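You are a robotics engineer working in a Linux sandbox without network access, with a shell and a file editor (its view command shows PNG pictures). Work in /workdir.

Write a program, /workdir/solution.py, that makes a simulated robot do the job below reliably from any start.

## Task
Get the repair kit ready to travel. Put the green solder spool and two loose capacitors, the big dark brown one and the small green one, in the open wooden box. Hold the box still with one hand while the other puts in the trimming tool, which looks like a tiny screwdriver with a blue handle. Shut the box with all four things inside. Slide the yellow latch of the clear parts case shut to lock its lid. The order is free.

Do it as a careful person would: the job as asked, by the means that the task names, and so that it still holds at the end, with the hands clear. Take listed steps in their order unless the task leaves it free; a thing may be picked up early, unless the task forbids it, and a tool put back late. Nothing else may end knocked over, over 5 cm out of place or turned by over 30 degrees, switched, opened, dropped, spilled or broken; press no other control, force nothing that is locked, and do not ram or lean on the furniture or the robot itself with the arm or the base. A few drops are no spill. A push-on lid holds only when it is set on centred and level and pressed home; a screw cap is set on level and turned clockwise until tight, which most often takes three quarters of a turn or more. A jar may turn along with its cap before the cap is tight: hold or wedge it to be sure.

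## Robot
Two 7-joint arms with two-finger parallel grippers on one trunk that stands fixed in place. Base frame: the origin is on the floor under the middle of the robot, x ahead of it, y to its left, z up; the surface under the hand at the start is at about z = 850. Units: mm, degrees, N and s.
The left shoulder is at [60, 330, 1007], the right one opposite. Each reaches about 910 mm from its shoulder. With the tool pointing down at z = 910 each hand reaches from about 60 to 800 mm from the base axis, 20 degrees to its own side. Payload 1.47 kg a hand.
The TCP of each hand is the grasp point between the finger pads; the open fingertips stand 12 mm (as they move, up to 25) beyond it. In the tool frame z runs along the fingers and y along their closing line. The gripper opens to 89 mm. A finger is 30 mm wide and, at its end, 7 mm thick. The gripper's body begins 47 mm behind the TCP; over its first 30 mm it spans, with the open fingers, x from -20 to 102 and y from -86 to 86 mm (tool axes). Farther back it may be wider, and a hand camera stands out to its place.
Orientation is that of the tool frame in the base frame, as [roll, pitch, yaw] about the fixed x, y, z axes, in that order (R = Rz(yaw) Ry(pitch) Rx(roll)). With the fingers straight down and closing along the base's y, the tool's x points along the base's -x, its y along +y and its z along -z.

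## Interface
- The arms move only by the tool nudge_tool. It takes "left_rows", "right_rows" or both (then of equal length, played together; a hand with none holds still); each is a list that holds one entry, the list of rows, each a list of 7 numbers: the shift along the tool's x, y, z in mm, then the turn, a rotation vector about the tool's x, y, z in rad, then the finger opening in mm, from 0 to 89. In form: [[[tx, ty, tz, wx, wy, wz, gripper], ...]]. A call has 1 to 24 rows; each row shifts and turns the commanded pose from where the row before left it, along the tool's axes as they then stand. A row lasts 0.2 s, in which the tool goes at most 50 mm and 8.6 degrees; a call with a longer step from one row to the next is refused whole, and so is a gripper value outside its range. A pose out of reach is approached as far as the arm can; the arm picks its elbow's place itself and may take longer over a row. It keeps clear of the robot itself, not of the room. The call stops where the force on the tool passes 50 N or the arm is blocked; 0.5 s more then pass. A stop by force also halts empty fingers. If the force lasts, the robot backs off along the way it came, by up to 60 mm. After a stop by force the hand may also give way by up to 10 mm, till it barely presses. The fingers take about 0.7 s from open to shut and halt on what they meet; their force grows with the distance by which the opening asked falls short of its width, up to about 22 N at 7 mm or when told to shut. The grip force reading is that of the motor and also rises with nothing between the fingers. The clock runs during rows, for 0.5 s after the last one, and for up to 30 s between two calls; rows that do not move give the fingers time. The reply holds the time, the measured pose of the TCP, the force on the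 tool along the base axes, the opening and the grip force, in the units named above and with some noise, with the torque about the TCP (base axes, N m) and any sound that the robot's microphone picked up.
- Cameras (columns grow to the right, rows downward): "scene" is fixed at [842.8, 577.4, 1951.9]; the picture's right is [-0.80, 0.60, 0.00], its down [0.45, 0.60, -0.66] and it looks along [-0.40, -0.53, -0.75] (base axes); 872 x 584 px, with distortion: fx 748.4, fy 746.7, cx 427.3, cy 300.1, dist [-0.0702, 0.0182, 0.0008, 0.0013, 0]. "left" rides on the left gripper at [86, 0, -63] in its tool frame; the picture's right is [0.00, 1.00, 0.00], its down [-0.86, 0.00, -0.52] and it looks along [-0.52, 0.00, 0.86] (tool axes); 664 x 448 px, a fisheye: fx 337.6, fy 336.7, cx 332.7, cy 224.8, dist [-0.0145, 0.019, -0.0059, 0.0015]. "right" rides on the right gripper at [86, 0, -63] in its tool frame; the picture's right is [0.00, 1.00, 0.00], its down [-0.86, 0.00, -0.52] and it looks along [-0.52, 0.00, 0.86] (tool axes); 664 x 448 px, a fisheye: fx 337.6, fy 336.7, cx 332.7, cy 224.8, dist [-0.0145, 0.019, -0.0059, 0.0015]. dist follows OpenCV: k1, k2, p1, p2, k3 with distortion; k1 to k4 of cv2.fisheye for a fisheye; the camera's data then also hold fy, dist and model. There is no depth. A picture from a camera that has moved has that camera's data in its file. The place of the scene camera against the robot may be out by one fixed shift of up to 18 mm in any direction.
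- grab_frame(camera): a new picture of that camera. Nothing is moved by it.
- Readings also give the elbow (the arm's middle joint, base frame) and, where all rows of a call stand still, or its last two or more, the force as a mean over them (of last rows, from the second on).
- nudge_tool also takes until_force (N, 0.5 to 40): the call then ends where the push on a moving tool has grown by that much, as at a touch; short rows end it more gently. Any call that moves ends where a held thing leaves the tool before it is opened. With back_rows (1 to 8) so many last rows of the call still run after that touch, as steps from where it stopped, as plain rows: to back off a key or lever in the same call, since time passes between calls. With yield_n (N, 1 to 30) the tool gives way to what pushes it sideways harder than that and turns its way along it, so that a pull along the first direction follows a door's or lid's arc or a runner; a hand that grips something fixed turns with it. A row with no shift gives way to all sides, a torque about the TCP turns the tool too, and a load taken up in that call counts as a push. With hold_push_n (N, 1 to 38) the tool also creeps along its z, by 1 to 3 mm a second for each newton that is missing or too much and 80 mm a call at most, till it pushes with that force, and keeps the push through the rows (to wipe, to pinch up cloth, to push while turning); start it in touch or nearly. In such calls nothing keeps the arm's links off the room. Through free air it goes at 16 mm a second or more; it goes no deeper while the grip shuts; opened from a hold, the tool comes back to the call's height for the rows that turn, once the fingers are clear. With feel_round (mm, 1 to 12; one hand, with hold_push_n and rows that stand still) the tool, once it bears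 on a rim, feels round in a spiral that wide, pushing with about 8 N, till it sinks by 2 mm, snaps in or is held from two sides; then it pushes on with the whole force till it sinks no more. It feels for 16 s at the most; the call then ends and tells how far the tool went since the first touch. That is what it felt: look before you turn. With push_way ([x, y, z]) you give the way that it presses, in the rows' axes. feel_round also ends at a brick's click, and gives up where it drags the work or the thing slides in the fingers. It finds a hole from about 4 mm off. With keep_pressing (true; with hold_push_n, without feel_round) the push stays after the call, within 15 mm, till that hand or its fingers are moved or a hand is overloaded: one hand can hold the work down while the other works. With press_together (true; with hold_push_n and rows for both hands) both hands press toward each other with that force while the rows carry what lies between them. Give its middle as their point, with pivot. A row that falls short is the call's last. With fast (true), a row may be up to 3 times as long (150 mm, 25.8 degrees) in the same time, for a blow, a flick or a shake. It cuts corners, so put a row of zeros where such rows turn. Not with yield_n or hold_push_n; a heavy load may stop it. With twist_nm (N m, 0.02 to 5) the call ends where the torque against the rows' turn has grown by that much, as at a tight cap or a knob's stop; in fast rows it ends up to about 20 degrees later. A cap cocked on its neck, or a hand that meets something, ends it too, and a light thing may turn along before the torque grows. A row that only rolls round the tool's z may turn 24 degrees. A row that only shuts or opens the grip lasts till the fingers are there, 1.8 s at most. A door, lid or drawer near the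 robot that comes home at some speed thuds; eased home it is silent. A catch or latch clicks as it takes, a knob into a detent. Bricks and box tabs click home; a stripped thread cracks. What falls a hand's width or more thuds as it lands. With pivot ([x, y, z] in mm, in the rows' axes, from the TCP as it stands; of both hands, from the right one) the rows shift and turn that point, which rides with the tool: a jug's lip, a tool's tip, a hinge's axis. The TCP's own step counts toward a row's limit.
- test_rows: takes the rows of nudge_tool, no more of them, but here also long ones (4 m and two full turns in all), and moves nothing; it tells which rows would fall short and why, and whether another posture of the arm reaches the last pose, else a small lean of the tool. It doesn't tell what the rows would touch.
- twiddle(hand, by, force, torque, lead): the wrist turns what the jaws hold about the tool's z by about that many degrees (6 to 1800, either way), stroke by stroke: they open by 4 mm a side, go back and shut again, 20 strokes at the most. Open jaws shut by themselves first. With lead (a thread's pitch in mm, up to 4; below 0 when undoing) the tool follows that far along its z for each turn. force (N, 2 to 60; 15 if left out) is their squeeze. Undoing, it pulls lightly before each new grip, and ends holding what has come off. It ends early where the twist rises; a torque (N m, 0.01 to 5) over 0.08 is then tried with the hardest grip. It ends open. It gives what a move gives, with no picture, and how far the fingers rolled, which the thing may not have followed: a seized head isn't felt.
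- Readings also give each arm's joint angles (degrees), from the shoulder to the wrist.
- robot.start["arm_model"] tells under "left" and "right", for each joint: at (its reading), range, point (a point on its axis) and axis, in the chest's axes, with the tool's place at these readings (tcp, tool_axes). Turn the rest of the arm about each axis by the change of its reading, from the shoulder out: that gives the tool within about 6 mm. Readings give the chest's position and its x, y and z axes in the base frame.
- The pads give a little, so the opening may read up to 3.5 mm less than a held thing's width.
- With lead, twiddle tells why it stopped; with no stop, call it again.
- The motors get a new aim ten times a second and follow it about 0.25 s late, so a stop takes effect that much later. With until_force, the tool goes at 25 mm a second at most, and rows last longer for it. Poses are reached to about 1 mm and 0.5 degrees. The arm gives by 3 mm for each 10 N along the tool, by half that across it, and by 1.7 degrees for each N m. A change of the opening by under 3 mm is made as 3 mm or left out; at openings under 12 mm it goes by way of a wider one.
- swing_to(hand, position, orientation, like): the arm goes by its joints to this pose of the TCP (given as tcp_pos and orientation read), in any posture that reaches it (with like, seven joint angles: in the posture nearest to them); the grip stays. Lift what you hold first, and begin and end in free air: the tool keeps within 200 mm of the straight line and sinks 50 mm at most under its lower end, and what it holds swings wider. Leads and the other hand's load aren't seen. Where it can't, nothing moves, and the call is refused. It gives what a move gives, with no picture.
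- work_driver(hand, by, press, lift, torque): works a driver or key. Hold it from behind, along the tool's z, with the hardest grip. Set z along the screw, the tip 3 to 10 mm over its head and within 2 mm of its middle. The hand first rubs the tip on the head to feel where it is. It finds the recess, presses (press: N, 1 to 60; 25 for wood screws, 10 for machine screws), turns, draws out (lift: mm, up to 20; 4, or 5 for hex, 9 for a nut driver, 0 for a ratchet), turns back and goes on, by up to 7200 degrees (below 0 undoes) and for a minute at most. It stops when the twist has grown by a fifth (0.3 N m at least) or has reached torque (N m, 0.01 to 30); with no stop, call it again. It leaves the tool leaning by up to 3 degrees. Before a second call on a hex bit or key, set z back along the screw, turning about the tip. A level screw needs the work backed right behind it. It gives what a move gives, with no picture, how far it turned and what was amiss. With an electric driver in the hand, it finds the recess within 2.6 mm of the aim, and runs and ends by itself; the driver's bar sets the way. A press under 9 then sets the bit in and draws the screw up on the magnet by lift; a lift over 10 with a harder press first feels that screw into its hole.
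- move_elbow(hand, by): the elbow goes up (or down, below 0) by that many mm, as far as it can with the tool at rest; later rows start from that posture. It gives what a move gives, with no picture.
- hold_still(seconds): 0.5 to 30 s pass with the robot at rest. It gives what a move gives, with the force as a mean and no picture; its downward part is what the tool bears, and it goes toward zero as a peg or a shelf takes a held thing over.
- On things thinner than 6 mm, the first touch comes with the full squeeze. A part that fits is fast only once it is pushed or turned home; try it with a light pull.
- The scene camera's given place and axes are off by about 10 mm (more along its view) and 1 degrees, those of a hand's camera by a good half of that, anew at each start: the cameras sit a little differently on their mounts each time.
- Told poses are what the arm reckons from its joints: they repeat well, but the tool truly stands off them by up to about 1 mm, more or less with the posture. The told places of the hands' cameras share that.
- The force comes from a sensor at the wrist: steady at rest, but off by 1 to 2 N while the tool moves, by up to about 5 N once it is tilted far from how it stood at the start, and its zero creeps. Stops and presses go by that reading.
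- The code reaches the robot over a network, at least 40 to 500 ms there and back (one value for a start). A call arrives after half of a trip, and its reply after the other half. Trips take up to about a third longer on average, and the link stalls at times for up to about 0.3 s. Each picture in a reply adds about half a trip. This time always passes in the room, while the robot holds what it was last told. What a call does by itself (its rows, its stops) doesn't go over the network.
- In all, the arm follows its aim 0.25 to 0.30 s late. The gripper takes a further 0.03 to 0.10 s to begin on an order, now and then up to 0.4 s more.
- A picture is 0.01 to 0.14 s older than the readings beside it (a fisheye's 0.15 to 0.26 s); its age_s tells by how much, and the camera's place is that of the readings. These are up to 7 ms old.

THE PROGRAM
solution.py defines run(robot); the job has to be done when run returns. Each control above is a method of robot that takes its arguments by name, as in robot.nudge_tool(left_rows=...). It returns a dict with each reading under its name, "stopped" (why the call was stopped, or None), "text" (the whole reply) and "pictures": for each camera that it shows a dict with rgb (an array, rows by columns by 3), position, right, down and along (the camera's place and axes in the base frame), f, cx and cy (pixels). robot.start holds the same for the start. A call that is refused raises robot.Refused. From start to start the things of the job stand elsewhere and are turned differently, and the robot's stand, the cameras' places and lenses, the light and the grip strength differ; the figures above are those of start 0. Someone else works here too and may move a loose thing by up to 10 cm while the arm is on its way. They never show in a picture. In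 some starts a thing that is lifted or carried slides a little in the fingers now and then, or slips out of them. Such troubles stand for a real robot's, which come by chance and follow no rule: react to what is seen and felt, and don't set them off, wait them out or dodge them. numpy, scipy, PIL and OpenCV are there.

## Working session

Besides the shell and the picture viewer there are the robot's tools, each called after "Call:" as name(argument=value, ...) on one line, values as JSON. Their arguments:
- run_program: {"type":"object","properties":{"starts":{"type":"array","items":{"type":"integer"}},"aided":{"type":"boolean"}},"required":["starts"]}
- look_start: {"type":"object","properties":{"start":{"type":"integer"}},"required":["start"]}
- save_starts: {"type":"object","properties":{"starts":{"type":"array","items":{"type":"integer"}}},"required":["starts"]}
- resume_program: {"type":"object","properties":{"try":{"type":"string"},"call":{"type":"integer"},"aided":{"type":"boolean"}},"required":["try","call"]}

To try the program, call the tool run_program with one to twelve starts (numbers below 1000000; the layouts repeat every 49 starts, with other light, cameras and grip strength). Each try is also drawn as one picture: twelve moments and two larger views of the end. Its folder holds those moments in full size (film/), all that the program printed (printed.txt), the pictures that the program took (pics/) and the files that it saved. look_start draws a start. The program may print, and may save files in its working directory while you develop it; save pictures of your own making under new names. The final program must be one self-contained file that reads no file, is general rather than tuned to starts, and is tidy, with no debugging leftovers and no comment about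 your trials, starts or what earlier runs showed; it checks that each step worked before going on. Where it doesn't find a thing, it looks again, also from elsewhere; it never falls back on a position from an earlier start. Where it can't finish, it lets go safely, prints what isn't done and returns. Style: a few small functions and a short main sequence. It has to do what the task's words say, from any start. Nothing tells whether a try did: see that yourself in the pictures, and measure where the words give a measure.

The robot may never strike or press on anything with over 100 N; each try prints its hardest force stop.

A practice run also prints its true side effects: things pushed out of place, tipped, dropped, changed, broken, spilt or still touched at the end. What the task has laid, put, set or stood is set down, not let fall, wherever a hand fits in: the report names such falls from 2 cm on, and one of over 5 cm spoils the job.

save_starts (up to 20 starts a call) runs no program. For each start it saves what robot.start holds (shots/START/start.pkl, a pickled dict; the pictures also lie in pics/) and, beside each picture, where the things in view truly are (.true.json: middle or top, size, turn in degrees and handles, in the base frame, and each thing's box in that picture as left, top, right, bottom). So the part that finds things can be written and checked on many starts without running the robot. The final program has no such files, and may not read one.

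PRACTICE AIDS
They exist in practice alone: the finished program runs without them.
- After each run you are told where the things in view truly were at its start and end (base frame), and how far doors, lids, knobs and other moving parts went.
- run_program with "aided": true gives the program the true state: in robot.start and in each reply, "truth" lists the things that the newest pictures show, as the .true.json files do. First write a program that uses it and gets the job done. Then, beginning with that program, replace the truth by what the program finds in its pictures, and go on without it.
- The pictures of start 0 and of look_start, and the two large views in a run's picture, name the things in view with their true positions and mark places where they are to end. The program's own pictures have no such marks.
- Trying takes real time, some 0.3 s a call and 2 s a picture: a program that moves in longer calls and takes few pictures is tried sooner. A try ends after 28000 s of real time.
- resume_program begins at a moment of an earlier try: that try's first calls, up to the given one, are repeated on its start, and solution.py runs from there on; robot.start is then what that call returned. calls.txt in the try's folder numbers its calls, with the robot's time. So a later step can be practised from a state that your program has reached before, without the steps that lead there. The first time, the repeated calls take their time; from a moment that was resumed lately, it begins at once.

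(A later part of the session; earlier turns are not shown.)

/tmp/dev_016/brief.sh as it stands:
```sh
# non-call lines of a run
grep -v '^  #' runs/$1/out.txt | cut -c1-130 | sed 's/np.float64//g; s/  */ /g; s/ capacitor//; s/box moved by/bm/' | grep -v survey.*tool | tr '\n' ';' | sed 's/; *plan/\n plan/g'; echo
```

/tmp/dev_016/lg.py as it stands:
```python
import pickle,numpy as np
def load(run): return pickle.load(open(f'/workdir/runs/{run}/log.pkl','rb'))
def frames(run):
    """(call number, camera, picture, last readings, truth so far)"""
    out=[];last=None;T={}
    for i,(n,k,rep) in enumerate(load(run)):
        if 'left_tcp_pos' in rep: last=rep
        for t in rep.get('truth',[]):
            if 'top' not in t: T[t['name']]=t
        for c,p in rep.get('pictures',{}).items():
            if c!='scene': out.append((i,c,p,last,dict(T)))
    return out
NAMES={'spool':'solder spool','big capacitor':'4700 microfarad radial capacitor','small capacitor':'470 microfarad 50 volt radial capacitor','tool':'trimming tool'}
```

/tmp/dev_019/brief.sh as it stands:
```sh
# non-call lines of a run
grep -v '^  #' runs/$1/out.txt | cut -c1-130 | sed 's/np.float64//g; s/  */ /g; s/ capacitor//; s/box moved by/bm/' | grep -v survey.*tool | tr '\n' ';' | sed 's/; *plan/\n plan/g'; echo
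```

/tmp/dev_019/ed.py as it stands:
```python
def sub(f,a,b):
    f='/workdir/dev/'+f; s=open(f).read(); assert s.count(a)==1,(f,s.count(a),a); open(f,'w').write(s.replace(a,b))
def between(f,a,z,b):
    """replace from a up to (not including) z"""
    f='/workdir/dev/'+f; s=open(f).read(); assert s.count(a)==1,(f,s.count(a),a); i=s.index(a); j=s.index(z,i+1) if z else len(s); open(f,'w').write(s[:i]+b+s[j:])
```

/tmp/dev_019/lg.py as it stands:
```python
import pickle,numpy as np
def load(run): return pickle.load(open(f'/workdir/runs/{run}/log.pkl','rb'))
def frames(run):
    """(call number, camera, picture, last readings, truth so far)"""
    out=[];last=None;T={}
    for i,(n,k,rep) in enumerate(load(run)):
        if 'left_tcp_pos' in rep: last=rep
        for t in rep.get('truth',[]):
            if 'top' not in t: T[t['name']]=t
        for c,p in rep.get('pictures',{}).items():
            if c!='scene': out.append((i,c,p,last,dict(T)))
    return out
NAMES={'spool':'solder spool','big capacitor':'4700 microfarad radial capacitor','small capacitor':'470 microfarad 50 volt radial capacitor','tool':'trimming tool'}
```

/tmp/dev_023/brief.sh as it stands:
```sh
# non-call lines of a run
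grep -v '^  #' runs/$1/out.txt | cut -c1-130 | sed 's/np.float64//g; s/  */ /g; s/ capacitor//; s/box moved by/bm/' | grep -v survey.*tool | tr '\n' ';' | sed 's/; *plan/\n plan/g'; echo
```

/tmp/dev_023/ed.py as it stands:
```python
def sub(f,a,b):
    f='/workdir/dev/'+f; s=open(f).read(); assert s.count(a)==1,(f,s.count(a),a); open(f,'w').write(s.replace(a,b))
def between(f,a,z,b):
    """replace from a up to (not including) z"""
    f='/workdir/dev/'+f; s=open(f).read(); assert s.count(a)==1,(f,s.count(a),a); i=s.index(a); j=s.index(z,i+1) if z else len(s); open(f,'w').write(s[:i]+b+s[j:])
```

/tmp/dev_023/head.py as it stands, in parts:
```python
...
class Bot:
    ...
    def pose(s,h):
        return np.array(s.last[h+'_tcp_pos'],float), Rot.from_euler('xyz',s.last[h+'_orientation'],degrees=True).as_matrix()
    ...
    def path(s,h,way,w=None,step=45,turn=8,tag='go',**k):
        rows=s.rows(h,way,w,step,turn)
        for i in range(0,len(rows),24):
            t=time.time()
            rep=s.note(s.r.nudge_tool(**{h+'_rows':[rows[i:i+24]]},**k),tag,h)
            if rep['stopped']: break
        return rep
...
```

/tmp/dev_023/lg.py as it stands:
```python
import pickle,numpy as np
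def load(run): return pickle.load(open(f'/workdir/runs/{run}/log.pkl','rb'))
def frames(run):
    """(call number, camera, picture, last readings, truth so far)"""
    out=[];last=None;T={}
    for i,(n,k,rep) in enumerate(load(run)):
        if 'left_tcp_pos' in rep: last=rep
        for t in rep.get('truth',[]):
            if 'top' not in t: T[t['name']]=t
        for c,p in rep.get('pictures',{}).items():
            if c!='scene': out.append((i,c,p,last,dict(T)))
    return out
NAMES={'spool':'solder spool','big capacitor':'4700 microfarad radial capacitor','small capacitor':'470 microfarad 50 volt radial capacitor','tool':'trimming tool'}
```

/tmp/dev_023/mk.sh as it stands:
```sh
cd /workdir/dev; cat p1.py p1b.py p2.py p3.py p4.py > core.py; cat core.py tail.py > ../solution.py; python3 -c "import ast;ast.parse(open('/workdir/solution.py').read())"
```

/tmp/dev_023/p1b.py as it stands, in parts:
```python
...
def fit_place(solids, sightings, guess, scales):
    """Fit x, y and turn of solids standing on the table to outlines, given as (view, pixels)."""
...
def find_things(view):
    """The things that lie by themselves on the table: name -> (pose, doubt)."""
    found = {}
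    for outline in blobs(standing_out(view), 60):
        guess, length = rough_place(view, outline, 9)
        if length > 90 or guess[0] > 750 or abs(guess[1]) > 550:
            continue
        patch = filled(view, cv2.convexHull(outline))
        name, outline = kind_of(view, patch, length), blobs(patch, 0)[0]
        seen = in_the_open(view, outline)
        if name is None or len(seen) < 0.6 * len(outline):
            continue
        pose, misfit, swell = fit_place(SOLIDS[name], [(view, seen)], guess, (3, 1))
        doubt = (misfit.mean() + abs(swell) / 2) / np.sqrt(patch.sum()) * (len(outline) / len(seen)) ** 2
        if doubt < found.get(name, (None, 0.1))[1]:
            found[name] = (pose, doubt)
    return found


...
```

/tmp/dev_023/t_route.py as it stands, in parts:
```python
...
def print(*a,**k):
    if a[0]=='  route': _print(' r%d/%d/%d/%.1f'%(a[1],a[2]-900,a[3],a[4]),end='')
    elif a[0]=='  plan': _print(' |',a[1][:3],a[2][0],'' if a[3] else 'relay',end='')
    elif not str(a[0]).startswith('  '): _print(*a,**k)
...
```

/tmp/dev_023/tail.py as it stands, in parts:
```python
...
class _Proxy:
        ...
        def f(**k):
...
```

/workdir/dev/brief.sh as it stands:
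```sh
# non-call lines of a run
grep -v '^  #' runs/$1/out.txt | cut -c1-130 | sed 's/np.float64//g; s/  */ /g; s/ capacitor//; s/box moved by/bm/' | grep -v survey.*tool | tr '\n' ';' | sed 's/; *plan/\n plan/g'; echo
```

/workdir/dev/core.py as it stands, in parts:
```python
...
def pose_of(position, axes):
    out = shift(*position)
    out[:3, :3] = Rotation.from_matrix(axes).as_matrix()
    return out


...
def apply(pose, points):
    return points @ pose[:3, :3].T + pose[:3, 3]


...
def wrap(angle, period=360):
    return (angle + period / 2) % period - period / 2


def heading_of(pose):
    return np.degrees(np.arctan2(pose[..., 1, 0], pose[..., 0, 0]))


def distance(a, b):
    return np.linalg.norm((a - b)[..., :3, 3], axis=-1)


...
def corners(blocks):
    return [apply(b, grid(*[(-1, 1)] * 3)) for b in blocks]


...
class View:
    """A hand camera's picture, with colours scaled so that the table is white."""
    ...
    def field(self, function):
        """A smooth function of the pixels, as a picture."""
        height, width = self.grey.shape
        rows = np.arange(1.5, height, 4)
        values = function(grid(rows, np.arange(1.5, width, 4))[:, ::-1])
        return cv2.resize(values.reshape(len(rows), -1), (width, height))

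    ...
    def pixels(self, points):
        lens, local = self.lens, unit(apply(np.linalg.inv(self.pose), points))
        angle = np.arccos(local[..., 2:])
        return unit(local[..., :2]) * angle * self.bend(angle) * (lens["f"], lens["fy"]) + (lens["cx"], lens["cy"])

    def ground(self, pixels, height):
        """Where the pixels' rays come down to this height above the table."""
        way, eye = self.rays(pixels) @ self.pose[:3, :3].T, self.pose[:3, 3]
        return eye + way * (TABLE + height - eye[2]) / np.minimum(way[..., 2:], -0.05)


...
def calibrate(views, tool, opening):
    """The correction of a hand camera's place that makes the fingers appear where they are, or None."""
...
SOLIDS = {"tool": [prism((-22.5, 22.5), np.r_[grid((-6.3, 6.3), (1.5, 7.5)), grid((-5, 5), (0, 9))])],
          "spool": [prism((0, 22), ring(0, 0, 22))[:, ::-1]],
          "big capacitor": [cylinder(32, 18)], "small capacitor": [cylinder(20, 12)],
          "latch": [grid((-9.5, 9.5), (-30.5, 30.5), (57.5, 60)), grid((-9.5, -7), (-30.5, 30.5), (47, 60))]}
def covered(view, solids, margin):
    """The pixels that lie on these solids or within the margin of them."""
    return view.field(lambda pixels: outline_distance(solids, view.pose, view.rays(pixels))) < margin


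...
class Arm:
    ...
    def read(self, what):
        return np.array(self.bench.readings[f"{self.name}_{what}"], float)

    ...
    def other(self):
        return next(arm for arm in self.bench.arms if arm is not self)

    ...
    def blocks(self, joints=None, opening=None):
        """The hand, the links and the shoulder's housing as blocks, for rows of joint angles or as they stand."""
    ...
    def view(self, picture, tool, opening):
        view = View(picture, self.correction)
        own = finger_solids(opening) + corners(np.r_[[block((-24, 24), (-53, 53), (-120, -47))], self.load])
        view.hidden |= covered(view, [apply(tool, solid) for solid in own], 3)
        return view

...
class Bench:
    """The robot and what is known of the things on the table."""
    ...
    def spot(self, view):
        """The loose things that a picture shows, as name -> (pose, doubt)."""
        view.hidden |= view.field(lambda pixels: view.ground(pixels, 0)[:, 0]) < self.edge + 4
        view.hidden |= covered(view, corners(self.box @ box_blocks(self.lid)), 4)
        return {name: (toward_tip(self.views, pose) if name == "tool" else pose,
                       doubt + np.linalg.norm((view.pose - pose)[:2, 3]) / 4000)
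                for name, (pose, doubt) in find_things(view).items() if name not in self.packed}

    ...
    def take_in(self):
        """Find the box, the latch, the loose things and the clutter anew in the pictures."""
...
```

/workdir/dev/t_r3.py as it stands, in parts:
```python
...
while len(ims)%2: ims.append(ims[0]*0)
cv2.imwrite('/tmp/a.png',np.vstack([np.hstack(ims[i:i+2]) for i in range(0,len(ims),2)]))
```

Call:
run_program(starts=[34,35,36,37,38,1])

```text
start 34: the program ran to its end; ended at 300 s after 144 calls; force stops 0; side effects: none; picture: runs/024_start34/film.png
truly, at the start (base frame, mm): solder spool middle [389.0, -42.0, 861.0], turned -101.0 degrees; wooden box top [436.0, 146.0, 860.0], turned 30.0 degrees; 4700 microfarad radial capacitor middle [300.0, 111.0, 859.0], turned -46.0 degrees; wooden box middle [436.0, 146.0, 873.0], turned 30.0 degrees; 470 microfarad 50 volt radial capacitor middle [290.0, -88.0, 856.0], turned -16.0 degrees; trimming tool middle [310.0, -257.0, 854.0], turned -62.0 degrees; wooden box lid middle [381.0, 114.0, 942.0], turned to 105.0 degrees (shut 0.0, open 105.0); case latch middle [674.0, -249.0, 907.0], slid to 0.0 (shut 12.0, open 0.0); 1000 microfarad axial capacitor middle [528.0, -15.0, 862.0], turned 22.0 degrees; 1000 microfarad axial capacitor middle [560.0, 3.0, 858.0], turned 33.0 degrees; 1000 microfarad axial capacitor middle [539.0, -28.0, 857.0], turned -160.0 degrees; 1000 microfarad axial capacitor middle [525.0, -48.0, 857.0], turned -27.0 degrees; 1000 microfarad axial capacitor middle [571.0, -11.0, 857.0], turned 30.0 degrees; 1000 microfarad axial capacitor middle [561.0, -38.0, 857.0], turned 44.0 degrees; 1000 microfarad axial capacitor middle [592.0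, 26.0, 860.0], turned 29.0 degrees; 1000 microfarad axial capacitor middle [595.0, 0.0, 858.0], turned -20.0 degrees
truly, at the end (base frame, mm): solder spool middle [414.0, 157.0, 871.0], turned -28.0 degrees; wooden box top [435.0, 145.0, 860.0], turned 30.0 degrees; 4700 microfarad radial capacitor middle [446.0, 114.0, 869.0], turned 30.0 degrees; wooden box middle [435.0, 145.0, 873.0], turned 30.0 degrees; 470 microfarad 50 volt radial capacitor middle [435.0, 189.0, 866.0], turned 30.0 degrees; trimming tool middle [459.0, 132.0, 864.0], turned 116.0 degrees; wooden box lid middle [436.0, 145.0, 900.0], turned to -0.0 degrees (shut 0.0, open 105.0); case latch middle [689.0, -252.0, 907.0], slid to 12.5 (shut 12.0, open 0.0)
truly, parts that move: wooden box lid turns from 0 (shut) to 105 (open) degrees: 105 at the start, -0 to 105 on the way, -0 at the end; case latch slides from 12 (shut) to 0 (open) mm: 0 at the start, 0 to 12.5 on the way, 12.5 at the end; tester switch slides from 0 (shut) to 14 (open) mm: 0 at the start, 0 to 0 on the way, 0 at the end; parts case lid turns from 0 (shut) to 180 (open) degrees: -0 at the start, -0 to -0 on the way, -0 at the end
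The repair kit is ready to travel.
cpu 20 calls 145

start 35: the program ran to its end; ended at 817 s after 328 calls; force stops 0; side effects: none; picture: runs/024_start35/film.png
truly, at the start (base frame, mm): solder spool middle [315.0, 44.0, 861.0], turned -125.0 degrees; wooden box top [385.0, 232.0, 860.0], turned 167.0 degrees; 4700 microfarad radial capacitor middle [221.0, -247.0, 859.0], turned -89.0 degrees; wooden box middle [385.0, 232.0, 873.0], turned 167.0 degrees; 470 microfarad 50 volt radial capacitor middle [303.0, -415.0, 856.0], turned 67.0 degrees; trimming tool middle [325.0, -228.0, 854.0], turned -106.0 degrees; wooden box lid middle [447.0, 218.0, 942.0], turned to 105.0 degrees (shut 0.0, open 105.0); case latch middle [624.0, -299.0, 907.0], slid to 0.0 (shut 12.0, open 0.0); 1000 microfarad axial capacitor middle [475.0, -98.0, 857.0], turned -27.0 degrees; 1000 microfarad axial capacitor middle [500.0, -134.0, 857.0], turned -14.0 degrees; 1000 microfarad axial capacitor middle [498.0, -114.0, 858.0], turned -14.0 degrees; 1000 microfarad axial capacitor middle [523.0, -169.0, 857.0], turned -26.0 degrees; 1000 microfarad axial capacitor middle [526.0, -154.0, 860.0], turned 157.0 degrees; 1000 microfarad axial capacitor middle [489.0, -78.0, 857.0], turned -160.0 degrees; 1000 microfarad axial capacitor middle [478.0, -65.0, 862.0], turned 22.0 degrees; 1000 microfarad axial capacitor middle [524.0, -125.0, 857.0], turned -25.0 degrees
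truly, at the end (base frame, mm): solder spool middle [392.0, 217.0, 871.0], turned 73.0 degrees; wooden box top [385.0, 231.0, 860.0], turned 166.0 degrees; 4700 microfarad radial capacitor middle [221.0, -247.0, 859.0], turned -89.0 degrees; wooden box middle [385.0, 231.0, 873.0], turned 166.0 degrees; 470 microfarad 50 volt radial capacitor middle [358.0, 204.0, 866.0], turned 165.0 degrees; trimming tool middle [376.0, 253.0, 864.0], turned -106.0 degrees; wooden box lid middle [447.0, 216.0, 942.0], turned to 105.0 degrees (shut 0.0, open 105.0); case latch middle [639.0, -302.0, 907.0], slid to 12.4 (shut 12.0, open 0.0)
truly, parts that move: wooden box lid turns from 0 (shut) to 105 (open) degrees: 105 at the start, 105 to 105 on the way, 105 at the end; case latch slides from 12 (shut) to 0 (open) mm: 0 at the start, 0 to 12.5 on the way, 12.4 at the end; tester switch slides from 0 (shut) to 14 (open) mm: 0 at the start, 0 to 0 on the way, 0 at the end; tester start key slides from 0 (shut) to 2 (open) mm: -0 at the start, -0 to -0 on the way, -0 at the end; tester dial turns from 0 (shut) to 120 (open) degrees: 0 at the start, 0 to 0 on the way, 0 at the end; tester cover turns from 0 (shut) to 100 (open) degrees: -0 at the start, -0 to -0 on the way, -0 at the end; parts scale tare button slides from 0 (shut) to 2 (open) mm: -0 at the start, -0 to -0 on the way, -0 at the end; parts case lid turns from 0 (shut) to 180 (open) degrees: -0 at the start, -0 to -0 on the way, -0 at the end
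pack: no way to get the big capacitor into the box
pack: the big capacitor is not in sight
pack: the big capacitor is not in sight
pack: the big capacitor is not in sight
Not done: the big capacitor is not in the box; the box is not shut
cpu 298 calls 329

start 36: the simulator could not run this start; take another

start 37: the program ran to its end; ended at 420 s after 201 calls; force stops 0; side effects: none; picture: runs/024_start37/film.png
truly, at the start (base frame, mm): solder spool middle [283.0, 27.0, 861.0], turned -58.0 degrees; wooden box top [389.0, 158.0, 860.0], turned 159.0 degrees; 4700 microfarad radial capacitor middle [303.0, -265.0, 859.0], turned -170.0 degrees; wooden box middle [389.0, 158.0, 873.0], turned 159.0 degrees; 470 microfarad 50 volt radial capacitor middle [293.0, -333.0, 856.0], turned 28.0 degrees; trimming tool middle [452.0, -178.0, 854.0], turned 103.0 degrees; wooden box lid middle [449.0, 135.0, 942.0], turned to 105.0 degrees (shut 0.0, open 105.0); case latch middle [674.0, -249.0, 907.0], slid to 0.0 (shut 12.0, open 0.0); 1000 microfarad axial capacitor middle [525.0, -48.0, 857.0], turned -27.0 degrees; empty label core middle [400.0, -360.0, 863.0], turned -90.0 degrees; 1000 microfarad axial capacitor middle [550.0, -84.0, 857.0], turned -14.0 degrees; 1000 microfarad axial capacitor middle [548.0, -64.0, 858.0], turned -14.0 degrees; 1000 microfarad axial capacitor middle [528.0, -15.0, 862.0], turned 22.0 degrees; 1000 microfarad axial capacitor middle [573.0, -119.0, 857.0], turned -26.0 degrees; 1000 microfarad axial capacitor middle [539.0, -28.0, 857.0], turned -160.0 degrees; 1000 microfarad axial capacitor middle [576.0, -104.0, 860.0], turned 157.0 degrees
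truly, at the end (base frame, mm): solder spool middle [468.0, 193.0, 871.0], turned 140.0 degrees; wooden box top [448.0, 182.0, 860.0], turned 149.0 degrees; 4700 microfarad radial capacitor middle [444.0, 145.0, 872.0], turned -31.0 degrees; wooden box middle [448.0, 182.0, 873.0], turned 149.0 degrees; 470 microfarad 50 volt radial capacitor middle [449.0, 226.0, 866.0], turned 149.0 degrees; trimming tool middle [427.0, 171.0, 864.0], turned 66.0 degrees; wooden box lid middle [448.0, 183.0, 900.0], turned to -0.0 degrees (shut 0.0, open 105.0); case latch middle [690.0, -252.0, 907.0], slid to 12.5 (shut 12.0, open 0.0)
truly, parts that move: wooden box lid turns from 0 (shut) to 105 (open) degrees: 105 at the start, -0 to 105 on the way, -0 at the end; case latch slides from 12 (shut) to 0 (open) mm: 0 at the start, 0 to 12.5 on the way, 12.5 at the end; tester switch slides from 0 (shut) to 14 (open) mm: 0 at the start, 0 to 0 on the way, 0 at the end; parts case lid turns from 0 (shut) to 180 (open) degrees: -0 at the start, -0 to -0 on the way, -0 at the end
pack: the fingers did not get hold of the box's wall
The repair kit is ready to travel.
cpu 35 calls 202

start 38: the program ran to its end; ended at 306 s after 147 calls; force stops 0; side effects: none; picture: runs/024_start38/film.png
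truly, at the start (base frame, mm): solder spool middle [377.0, 109.0, 861.0], turned 95.0 degrees; wooden box top [445.0, 348.0, 860.0], turned -135.0 degrees; 4700 microfarad radial capacitor middle [304.0, 117.0, 859.0], turned 159.0 degrees; wooden box middle [445.0, 348.0, 873.0], turned -135.0 degrees; 470 microfarad 50 volt radial capacitor middle [225.0, -25.0, 856.0], turned 45.0 degrees; trimming tool middle [342.0, -106.0, 854.0], turned 180.0 degrees; wooden box lid middle [490.0, 393.0, 942.0], turned to 105.0 degrees (shut 0.0, open 105.0); case latch middle [624.0, -199.0, 907.0], slid to 0.0 (shut 12.0, open 0.0); 1000 microfarad axial capacitor middle [475.0, 2.0, 857.0], turned -27.0 degrees; 1000 microfarad axial capacitor middle [478.0, 35.0, 862.0], turned 22.0 degrees; 1000 microfarad axial capacitor middle [489.0, 22.0, 857.0], turned -160.0 degrees; 1000 microfarad axial capacitor middle [498.0, -14.0, 858.0], turned -14.0 degrees; 1000 microfarad axial capacitor middle [500.0, -34.0, 857.0], turned -14.0 degrees; 1000 microfarad axial capacitor middle [511.0, 12.0, 857.0], turned 44.0 degrees; 1000 microfarad axial capacitor middle [510.0, 53.0, 858.0], turned 33.0 degrees; 1000 microfarad axial capacitor middle [521.0, 39.0, 857.0], turned 30.0 degrees
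truly, at the end (base frame, mm): solder spool middle [470.0, 345.0, 871.0], turned -5.0 degrees; wooden box top [446.0, 349.0, 860.0], turned -135.0 degrees; 4700 microfarad radial capacitor middle [434.0, 385.0, 872.0], turned 43.0 degrees; wooden box middle [446.0, 349.0, 873.0], turned -135.0 degrees; 470 microfarad 50 volt radial capacitor middle [464.0, 313.0, 866.0], turned 46.0 degrees; trimming tool middle [424.0, 356.0, 864.0], turned -46.0 degrees; wooden box lid middle [446.0, 349.0, 900.0], turned to -0.0 degrees (shut 0.0, open 105.0); case latch middle [639.0, -201.0, 907.0], slid to 12.5 (shut 12.0, open 0.0)
truly, parts that move: wooden box lid turns from 0 (shut) to 105 (open) degrees: 105 at the start, -0 to 105 on the way, -0 at the end; case latch slides from 12 (shut) to 0 (open) mm: 0 at the start, 0 to 12.5 on the way, 12.5 at the end; tester switch slides from 0 (shut) to 14 (open) mm: 0 at the start, 0 to 0 on the way, 0 at the end; tester start key slides from 0 (shut) to 2 (open) mm: -0 at the start, -0 to -0 on the way, -0 at the end; tester dial turns from 0 (shut) to 120 (open) degrees: 0 at the start, 0 to 0 on the way, 0 at the end; tester cover turns from 0 (shut) to 100 (open) degrees: -0 at the start, -0 to -0 on the way, -0 at the end; printer switch slides from 0 (shut) to 14 (open) mm: 0 at the start, 0 to 0 on the way, 0 at the end; parts case lid turns from 0 (shut) to 180 (open) degrees: -0 at the start, -0 to -0 on the way, -0 at the end
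The repair kit is ready to travel.
cpu 36 calls 148

start 1: the program ran to its end; ended at 103 s after 52 calls; force stops 0; side effects: none; picture: runs/024_start1/film.png
truly, at the start (base frame, mm): solder spool middle [385.0, 33.0, 861.0], turned -108.0 degrees; wooden box top [306.0, 64.0, 893.0], turned -48.0 degrees; 4700 microfarad radial capacitor middle [311.0, -85.0, 859.0], turned 22.0 degrees; wooden box middle [306.0, 64.0, 880.0], turned -48.0 degrees; 470 microfarad 50 volt radial capacitor middle [233.0, 26.0, 856.0], turned -49.0 degrees; trimming tool middle [462.0, -188.0, 854.0], turned -35.0 degrees; wooden box lid middle [307.0, 64.0, 853.0], turned to -0.0 degrees (shut 0.0, open 105.0); case latch middle [624.0, -199.0, 907.0], slid to 0.0 (shut 12.0, open 0.0); 1000 microfarad axial capacitor middle [475.0, 2.0, 857.0], turned -27.0 degrees; 1000 microfarad axial capacitor middle [500.0, -34.0, 857.0], turned -14.0 degrees; 1000 microfarad axial capacitor middle [498.0, -14.0, 858.0], turned -14.0 degrees; 1000 microfarad axial capacitor middle [523.0, -69.0, 857.0], turned -26.0 degrees; 1000 microfarad axial capacitor middle [526.0, -54.0, 860.0], turned 157.0 degrees; 1000 microfarad axial capacitor middle [489.0, 22.0, 857.0], turned -160.0 degrees; 1000 microfarad axial capacitor middle [524.0, -25.0, 857.0], turned -25.0 degrees; 1000 microfarad axial capacitor middle [478.0, 35.0, 862.0], turned 22.0 degrees
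truly, at the end (base frame, mm): solder spool middle [385.0, 33.0, 861.0], turned -108.0 degrees; wooden box top [306.0, 64.0, 893.0], turned -48.0 degrees; 4700 microfarad radial capacitor middle [311.0, -85.0, 859.0], turned 22.0 degrees; wooden box middle [306.0, 64.0, 880.0], turned -48.0 degrees; 470 microfarad 50 volt radial capacitor middle [233.0, 26.0, 856.0], turned -49.0 degrees; trimming tool middle [462.0, -188.0, 854.0], turned -35.0 degrees; wooden box lid middle [307.0, 64.0, 853.0], turned to -0.0 degrees (shut 0.0, open 105.0); case latch middle [624.0, -199.0, 907.0], slid to 0.0 (shut 12.0, open 0.0); 1000 microfarad axial capacitor middle [475.0, 2.0, 857.0], turned -27.0 degrees; 1000 microfarad axial capacitor middle [500.0, -34.0, 857.0], turned -14.0 degrees; empty label core middle [350.0, -310.0, 863.0], turned -90.0 degrees; 1000 microfarad axial capacitor middle [523.0, -69.0, 857.0], turned -26.0 degrees; 1000 microfarad axial capacitor middle [498.0, -14.0, 858.0], turned -14.0 degrees; 1000 microfarad axial capacitor middle [526.0, -54.0, 860.0], turned 157.0 degrees; film capacitor middle [536.0, -144.0, 854.0], turned -136.0 degrees; 1000 microfarad axial capacitor middle [542.0, -85.0, 860.0], turned 46.0 degrees
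truly, parts that move: wooden box lid turns from 0 (shut) to 105 (open) degrees: -0 at the start, -0 to -0 on the way, -0 at the end; case latch slides from 12 (shut) to 0 (open) mm: 0 at the start, 0 to 0 on the way, 0 at the end; tester switch slides from 0 (shut) to 14 (open) mm: 0 at the start, 0 to 0 on the way, 0 at the end; tester start key slides from 0 (shut) to 2 (open) mm: -0 at the start, -0 to -0 on the way, -0 at the end; tester dial turns from 0 (shut) to 120 (open) degrees: 0 at the start, 0 to 0 on the way, 0 at the end; tester cover turns from 0 (shut) to 100 (open) degrees: -0 at the start, -0 to -0 on the way, -0 at the end
Traceback (most recent call last):
AttributeError: 'function' object has no attribute 'n'
cpu 17 calls 53
```

```bash
cd /workdir; grep -v '^  #' runs/024_start35/out.txt | cut -c1-220; echo; sh dev/brief.sh 024_start37
```

```text
  survey 210 (0.96, 1031) {'big': (699.0, -256.0, 65), 'too': (330.0, -211.0, -106), 'sma': (302.0, -419.0, 69), 'spo': (315.0, 43.0, 73), 'box': (384.0, 232.0, 167), 'lat': (627.0, -300.0, -14)} []
  plan tool left True [  0.  -0. -57.] [ 12. -36.  10.] [[-0.0, -0.6, -0.8], [43.8, 46.1, 58.2]]
  seen tool [ 329.4 -210. ] -106 off 1.1 0 doubt 0.039 (-0.61, 13)
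  route 18 900.0 0.0 0.45
  box moved by [-0.3  2.9] -0.1 (0.83, 241)
  route 18 940.0 0.0 0.45
  box moved by [ 0.5 -3.5] -0.3 (0.99, 190)
  down tool [ 12.6 -35.9   9.1] 87
  plan small capacitor right True [  0.   8. -56.] [17. 35. 16.] None
  seen small capacitor [ 302.4 -418.2] -112 off 0.9 -2 doubt 0.042 
  route 18 940.0 0.0 0.45
  box moved by [-0.3  2.2] -0.1 (0.93, 207)
  down small capacitor [16.5 34.8 10. ] 179
  plan spool left True [  0.   0. -57.] [-11.  13.  24.] None
  seen spool [315.5  44.7] 133 off 1.5 0 doubt 0.027 
  route 18 900.0 -70.0 0.45
  box moved by [ 0.1 -0.9] 0.2 (0.98, 208)
  down spool [-12.6  13.7  20.5] 170
pack: no way to get the big capacitor into the box
  survey 210 (0.93, 1387) {'box': (384.0, 231.0, 167), 'lat': (626.0, -301.0, -15)} ['big capacitor']
pack: the big capacitor is not in sight
  survey 210 (0.93, 1389) {'box': (384.0, 231.0, 167), 'lat': (626.0, -301.0, -15)} ['big capacitor']
pack: the big capacitor is not in sight
  survey 210 (0.93, 1389) {'box': (384.0, 232.0, 167), 'lat': (625.0, -300.0, -14)} ['big capacitor']
pack: the big capacitor is not in sight
  survey 210 (0.94, 1061) {'big': (699.0, -259.0, 26), 'box': (384.0, 231.0, 167), 'lat': (627.0, -300.0, -15)} []
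  latch [15.7  1.2] slid 12.7
Not done: the big capacitor is not in the box; the box is not shut
cpu 298 calls 329

 survey 260 (0.96, 613) {'sma': (290.0, -335.0, 27), 'too': (456.0, -196.0, 103), 'big': (306.0, -265.0, 10), 'spo': (283.0, 26.0
 plan tool right True [ 0. 0. -57.] [12. 36. 10.] [[-0.0, 0.6, -0.8], [43.8, -46.1, 58.2]]; seen tool [ 457.1 -197.6] 102 off 2.0 -1 doubt 0.056 (0.61, 6); bm [ 0.2 -0.5] 0.1 (0.99, 223);pack: the fingers did not get hold of the box's wall; route 18 900.0 0.0 0.45; survey 260 (0.95, 483) {'sma': (290.0, -334.0, 29), 'too': (456.0, -196.0, 102), 'big': (306.0, -264.0, 11), 'spo': (283.0, 27.0
 plan tool right True [ 0. 0. -57.] [12. 36. 11.] [[-0.0, 0.6, -0.8], [43.8, -46.1, 58.2]]; seen tool [ 457.6 -198.2] 101 off 2.7 -1 doubt 0.055 (0.56, 6); bm [-0.6 0.6] 0.3 (0.97, 225); route 18 900.0 -70.0 0.2; bm [-0.7 -1.2] 0.2 (0.9, 191); down tool [11.7 35.3 11.6] -85
 plan small right True [ 0. -0. -57.] [ 17. -37. 18.] None; seen small [ 289.8 -333.3] -153 off 1.0 -2 doubt 0.046 ; route 18 900.0 -70.0 0.45; bm [ 1.6 -0.1] -0.5 (0.97, 184); down small [ 17.3 -38. 9.8] 180
 plan spool left True [ 0. -0. -57.] [-13. -19. 21.] None; seen spool [281.7 27.5] 126 off 1.2 0 doubt 0.033 ; route 18 900.0 -70.0 0.45; bm [-1.4 0.1] -0.2 (0.95, 189); down spool [-12.6 -18.8 13.9] 179
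 plan big right True [ 0. -0. -57.] [-10. 34. 22.] None; seen big [ 305.2 -263.7] -170 off 0.9 -1 doubt 0.069 ; route 18 900.0 -70.0 0.45; bm [0.8 0. ] 0.6 (0.92, 224); down big [-11. 33.6 18.9] -180; bm [-0.4 0.1] -0.5 (0.92, 141); lid gap 1.9; latch [16.3 0.4] slid 13.3;The repair kit is ready to travel.;cpu 35 calls 202;
```

View /workdir/runs/024_start35/film.png

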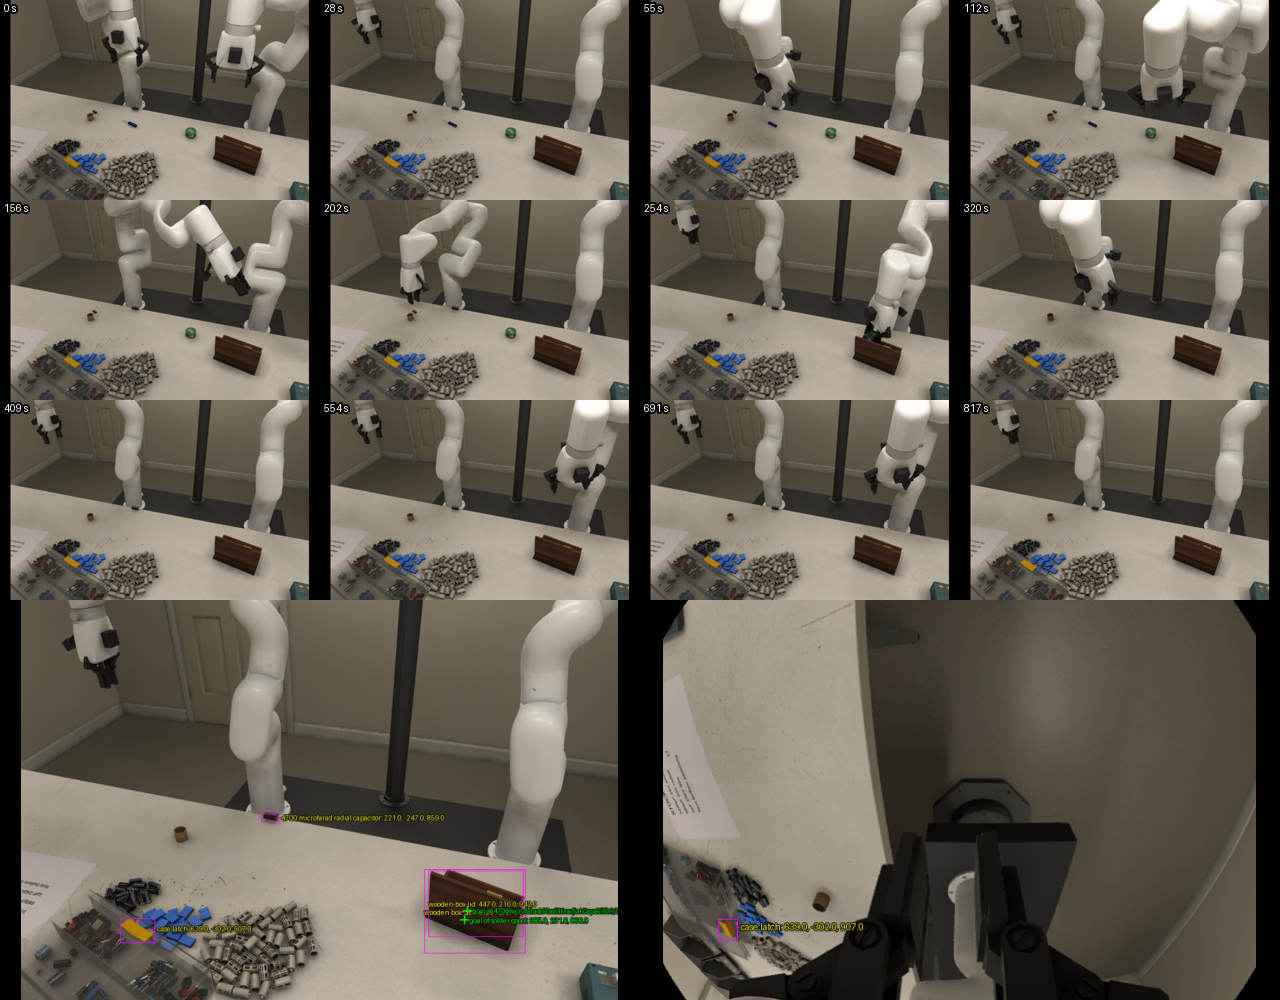

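```bash
cd /workdir/dev; cat > _a.py <<'E'
from lg import *
import cv2,core
from core import *
fr=frames('024_start35')
ims=[]
for i,c,p,last,T in fr:
    if i>140: 
        if len(ims)>=12: break
    v=View(p); px=v.pixels(np.array([[221,-247,859.]]))[0]
    if 0<px[0]<664 and 0<px[1]<448:
        im=cv2.copyMakeBorder(p['rgb'][...,::-1],60,60,60,60,cv2.BORDER_CONSTANT)
        x,y=px.astype(int)+60
        cr=cv2.resize(im[y-50:y+50,x-50:x+50],(300,300),interpolation=cv2.INTER_CUBIC)
        cv2.putText(cr,'%d %s %s'%(i,c[0],v.pose[:3,3].round().astype(int).tolist()),(2,14),0,0.45,(0,255,255),1); ims.append(cr)
while len(ims)%4: ims.append(ims[0]*0)
cv2.imwrite('/tmp/a.png',np.vstack([np.hstack(ims[i:i+4]) for i in range(0,len(ims),4)]))
E
python3 _a.py
```

```text
(no output)
```

View /tmp/a.png

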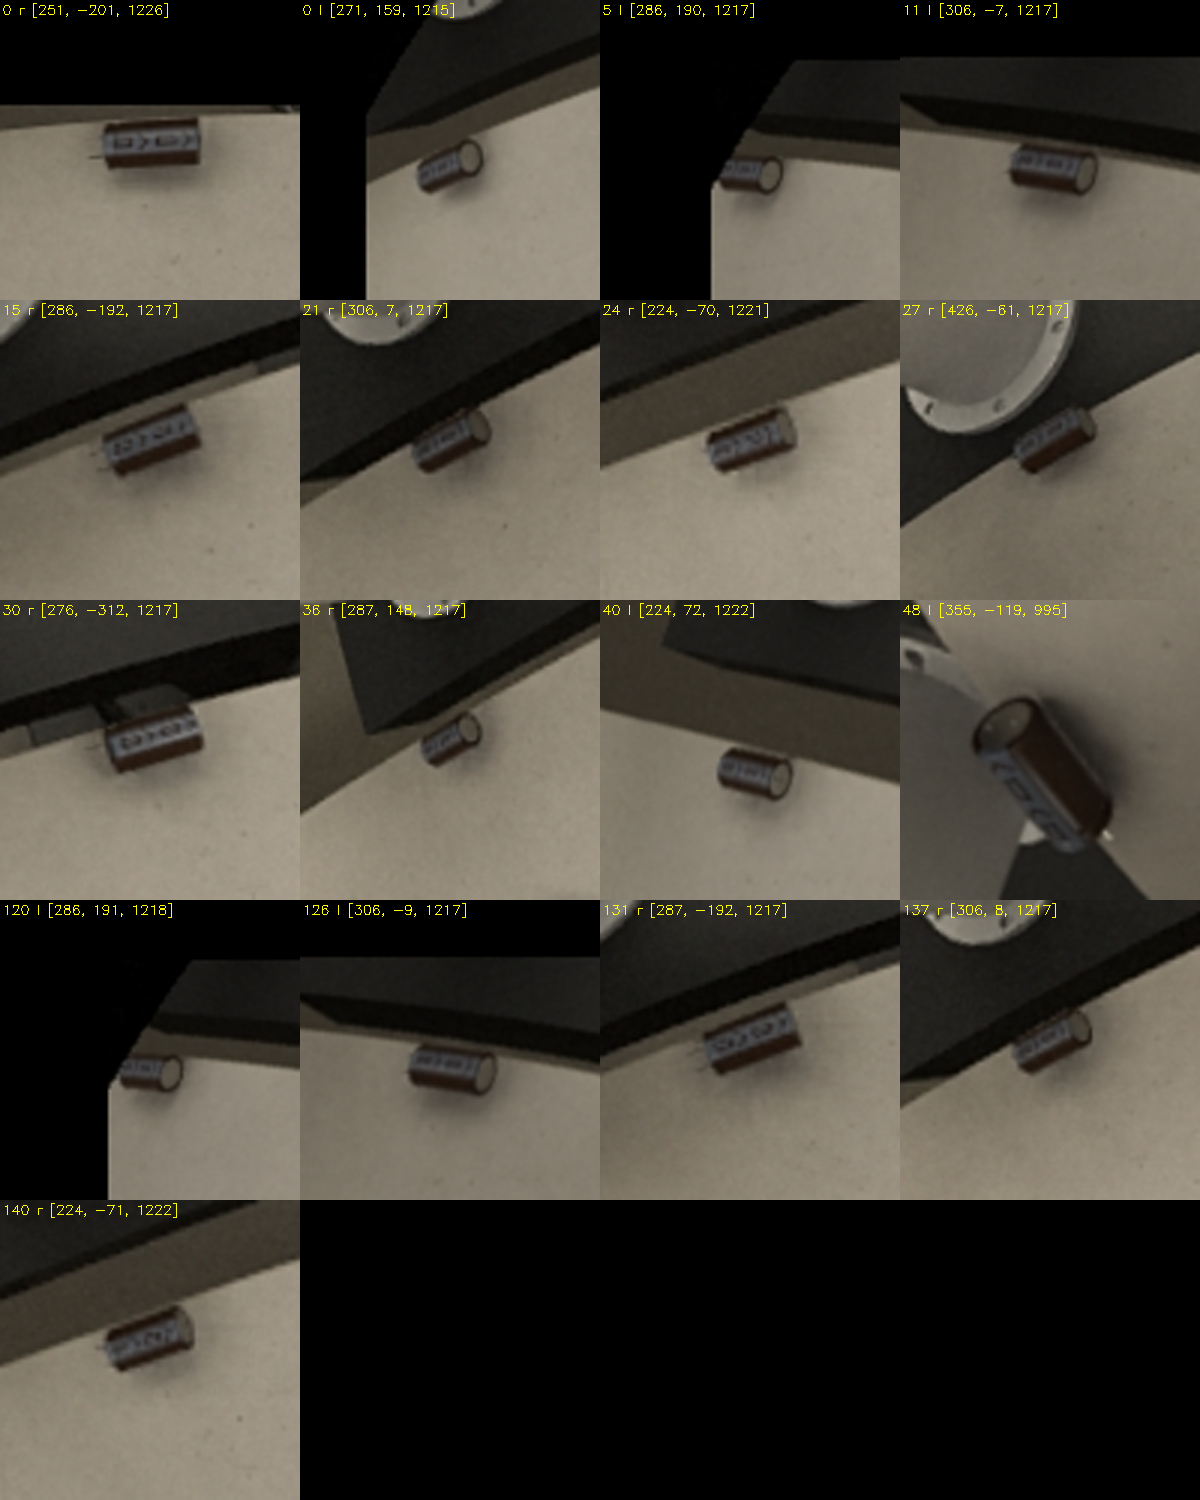

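```bash
cd /workdir/dev; cat > views.py <<'E'
"""calibrated views of logged runs, without replaying"""
from lg import *
import core,glob,os,pickle,re
from core import *
def tool_of(r,c): return pose_of(r[c+'_tcp_pos'],Rotation.from_euler('xyz',r[c+'_orientation'],True).as_matrix())
class R:
    def __init__(s,l): s.start=l[0][2]
def get(run):
    L=load(run); b=Bench(R(L)); fr=[f for f in frames(run) if f[0]>0]
    out=open(f'/workdir/runs/{run}/out.txt').read().split('\n')
    who={int(l.split()[1]):l.split()[2] for l in out if 'grab_frame' in l}
    for a in b.arms:
        sh=[(p,tool_of(r,c),r[c+'_width']) for i,c,p,r,T in fr if c==a.name][:3]
        a.correction=calibrate([View(s[0]) for s in sh],*sh[-1][1:])
    V=[]
    for i,c,p,r,T in fr:
        if 'put_in' in who[i] or 'hold' in who[i]: continue
        a=b.arms[c=='right']; b.readings=r
        v=a.view(p,tool_of(r,c),r[c+'_width']); v.hidden|=covered(v,corners(a.other.blocks()[0]),3); v.who=who[i]; v.i=i; V.append(v)
    n=next(k for k,v in enumerate(V) if 'line_up' in v.who)
    b.views=V[:n]; b.take_in()
    return b,V[:n],[v for v in V if 'line_up' in v.who]
E
cat > t_clip.py <<'E'
from views import *
import sys,collections
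runs=sys.argv[1:] or sorted(os.path.basename(d) for d in glob.glob('/workdir/runs/02[034]_*') if not d.endswith(('_start1','_start36','_start35')))
rng=np.random.default_rng(0); S=collections.defaultdict(list)
for run in runs:
    b,V,C=get(run); ref=dict(b.loose)
    base=copy.deepcopy(V)
    for name,pose in ref.items():
        close=[v for v in C if name in (s:=b.spot(copy.deepcopy(v))) and distance(s[name][0],pose)<6 and distance(v.pose,pose)<200][:1]
        for k in range(2):
            phi=rng.uniform(0,2*np.pi) if k else np.radians(heading_of(pose))+np.pi/2*rng.integers(4); u=np.array([np.cos(phi),np.sin(phi)])
            d=(apply(pose,SOLIDS[name][0])[:,:2]@u).max()+1-4
            for kind,vs in (('far',base),('close',close)):
                if not vs: continue
                sight=[]
                for v in copy.deepcopy(vs):
                    v.hidden|=v.field(lambda px:v.ground(px,0)[:,:2]@u)>d
                    sight+=[s for n,s in b.spot(v).items() if n==name]
                if not sight: S[name,kind].append((np.nan,np.nan)); continue
                p=min(sight,key=lambda s:s[1])[0]
                r=pose if kind=='far' else b.spot(copy.deepcopy(vs[0]))[name][0]
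                S[name,kind].append((distance(p,r),0 if name=='spool' else abs(wrap(heading_of(p)-heading_of(r),180))))
for k,v in sorted(S.items()):
    v=np.array(v); print(k,len(v),'missed',np.isnan(v[:,0]).sum(),'pos',np.sort(v[~np.isnan(v[:,0]),0])[-6:].round(1),'ang',np.sort(v[~np.isnan(v[:,0]),1])[-4:].round())
E
time python3 t_clip.py
```

```text
('big capacitor', 'close') 28 missed 7 pos [1.4 1.5 1.9 2.3 3.4 3.4] ang [2. 2. 3. 6.]
('big capacitor', 'far') 30 missed 4 pos [1.4 1.4 2.2 2.4 2.9 3. ] ang [2. 3. 3. 3.]
('small capacitor', 'close') 28 missed 9 pos [1.  1.  1.  1.2 1.2 2.1] ang [2. 2. 2. 3.]
('small capacitor', 'far') 30 missed 14 pos [1.2 1.2 1.3 1.4 1.4 3.2] ang [3. 3. 5. 7.]
('spool', 'close') 24 missed 2 pos [0.2 0.2 0.2 0.2 0.2 0.3] ang [0. 0. 0. 0.]
('spool', 'far') 30 missed 1 pos [1.7 1.8 2.3 2.4 2.6 2.6] ang [0. 0. 0. 0.]
('tool', 'close') 30 missed 12 pos [1.  1.3 1.4 1.7 1.8 2.7] ang [0. 0. 0. 1.]
('tool', 'far') 30 missed 12 pos [0.4 0.5 0.5 0.5 0.9 5.4] ang [0. 0. 0. 1.]
real	4m30.959s
user	4m59.462s
sys	0m4.841s
```

```bash
cd /workdir/dev; cat > mk_clip.py <<'E'
from views import *
runs=sorted(os.path.basename(d) for d in glob.glob('/workdir/runs/02[034]_*') if not d.endswith(('_start1','_start36','_start35')))
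D=[]
for run in runs:
    b,V,C=get(run); ref=dict(b.loose); V=copy.deepcopy(V)
    sp=[b.spot(v) for v in V]; sc=[b.spot(v) for v in C]
    pk=lambda v:(v.lens,v.pose,np.packbits(v.hidden))
    for name,pose in ref.items():
        far=sorted([(s[name][1],k) for k,s in enumerate(sp) if name in s and distance(s[name][0],pose)<8])[:3]
        D.append((run,name,'far',pose,[pk(V[k]) for _,k in far]))
        cl=[(v,s) for v,s in zip(C,sc) if name in s and distance(s[name][0],pose)<6 and distance(v.pose,pose)<200][:1]
        if cl: D.append((run,name,'close',cl[0][1][name][0],[pk(cl[0][0])]))
pickle.dump(D,open('/tmp/clip.pkl','wb'))
E
cat > t_clip.py <<'E'
from views import *
import sys,collections
D=pickle.load(open('/tmp/clip.pkl','rb')); M=float(sys.argv[1]) if len(sys.argv)>1 else 4
rng=np.random.default_rng(0); S=collections.defaultdict(list); wrong=collections.Counter()
for run,name,kind,pose,pv in D:
    vs=[]
    for lens,P,h in pv:
        v=View(lens); v.pose=P; v.h0=np.unpackbits(h).reshape(v.grey.shape)>0
        v.h0|=v.field(lambda px:np.linalg.norm(v.ground(px,0)[:,:2]-pose[:2,3],axis=1))>90; vs.append(v)
    for k in range(3):
        phi=rng.uniform(0,2*np.pi) if k else np.radians(heading_of(pose))+np.pi/2*rng.integers(4); u=np.array([np.cos(phi),np.sin(phi)])
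        d=(apply(pose,SOLIDS[name][0])[:,:2]@u).max()+1-M
        sight=[]
        for v in vs:
            v.hidden=v.h0|(v.field(lambda px:v.ground(px,0)[:,:2]@u)>d)
            for n,s in find_things(v).items():
                if n==name: sight.append(s)
                elif distance(s[0],pose)<25: wrong[name,n]+=1
        if not sight: S[name,kind].append((np.nan,np.nan)); continue
        p=min(sight,key=lambda s:s[1])[0]
        S[name,kind].append((distance(p,pose),0 if name=='spool' else abs(wrap(heading_of(p)-heading_of(pose),180))))
for k,v in sorted(S.items()):
    v=np.array(v); print(k,len(v),'missed',np.isnan(v[:,0]).sum(),'pos',np.sort(v[~np.isnan(v[:,0]),0])[-6:].round(1),'ang',np.sort(v[~np.isnan(v[:,0]),1])[-4:].round())
print(wrong)
E
python3 mk_clip.py; python3 - <<'E'
from ed import *
sub('p1b.py','''        if name is None or len(seen) < 0.6 * len(outline):
            continue
        pose, misfit, swell = fit_place(SOLIDS[name], [(view, seen)], guess, (3, 1))
        doubt = (misfit.mean() + abs(swell) / 2) / np.sqrt(patch.sum()) * (len(outline) / len(seen)) ** 2
        if doubt < found.get(name, (None, 0.1))[1]:
            found[name] = (pose, doubt)
''','''        if name is None or len(seen) < 0.35 * len(outline):
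            continue
        pose, misfit, swell = fit_place(SOLIDS[name], [(view, seen)], guess, (3, 1))
        error = (misfit.mean() + abs(swell) / 2) / np.sqrt(patch.sum())
        doubt = error + 0.15 * (1 - len(seen) / len(outline))
        if error < 0.1 and doubt < found.get(name, (None, 1))[1]:
            found[name] = (pose, doubt)
''')
E
sh mk.sh; time python3 t_clip.py
```

```text
('big capacitor', 'close') 42 missed 3 pos [3.  4.2 4.3 4.5 5.2 5.8] ang [2. 3. 5. 5.]
('big capacitor', 'far') 45 missed 0 pos [1.9 1.9 2.5 2.7 2.7 2.8] ang [4. 4. 4. 5.]
('small capacitor', 'close') 42 missed 0 pos [1.3 1.7 1.9 2.  2.5 2.7] ang [ 7. 21. 32. 33.]
('small capacitor', 'far') 45 missed 1 pos [1.4 1.4 1.4 2.  2.5 2.8] ang [ 5.  6.  6. 10.]
('spool', 'close') 36 missed 1 pos [0.3 0.3 0.4 1.4 3.  3. ] ang [0. 0. 0. 0.]
('spool', 'far') 45 missed 0 pos [1.7 1.8 2.  2.  2.1 3.1] ang [0. 0. 0. 0.]
('tool', 'close') 45 missed 1 pos [1.7 1.7 1.7 1.8 1.8 2.6] ang [1. 1. 1. 7.]
('tool', 'far') 45 missed 0 pos [1.1 1.9 1.9 1.9 2.4 2.6] ang [1. 2. 2. 3.]
Counter()
real	1m5.809s
user	1m5.624s
sys	0m0.833s
```

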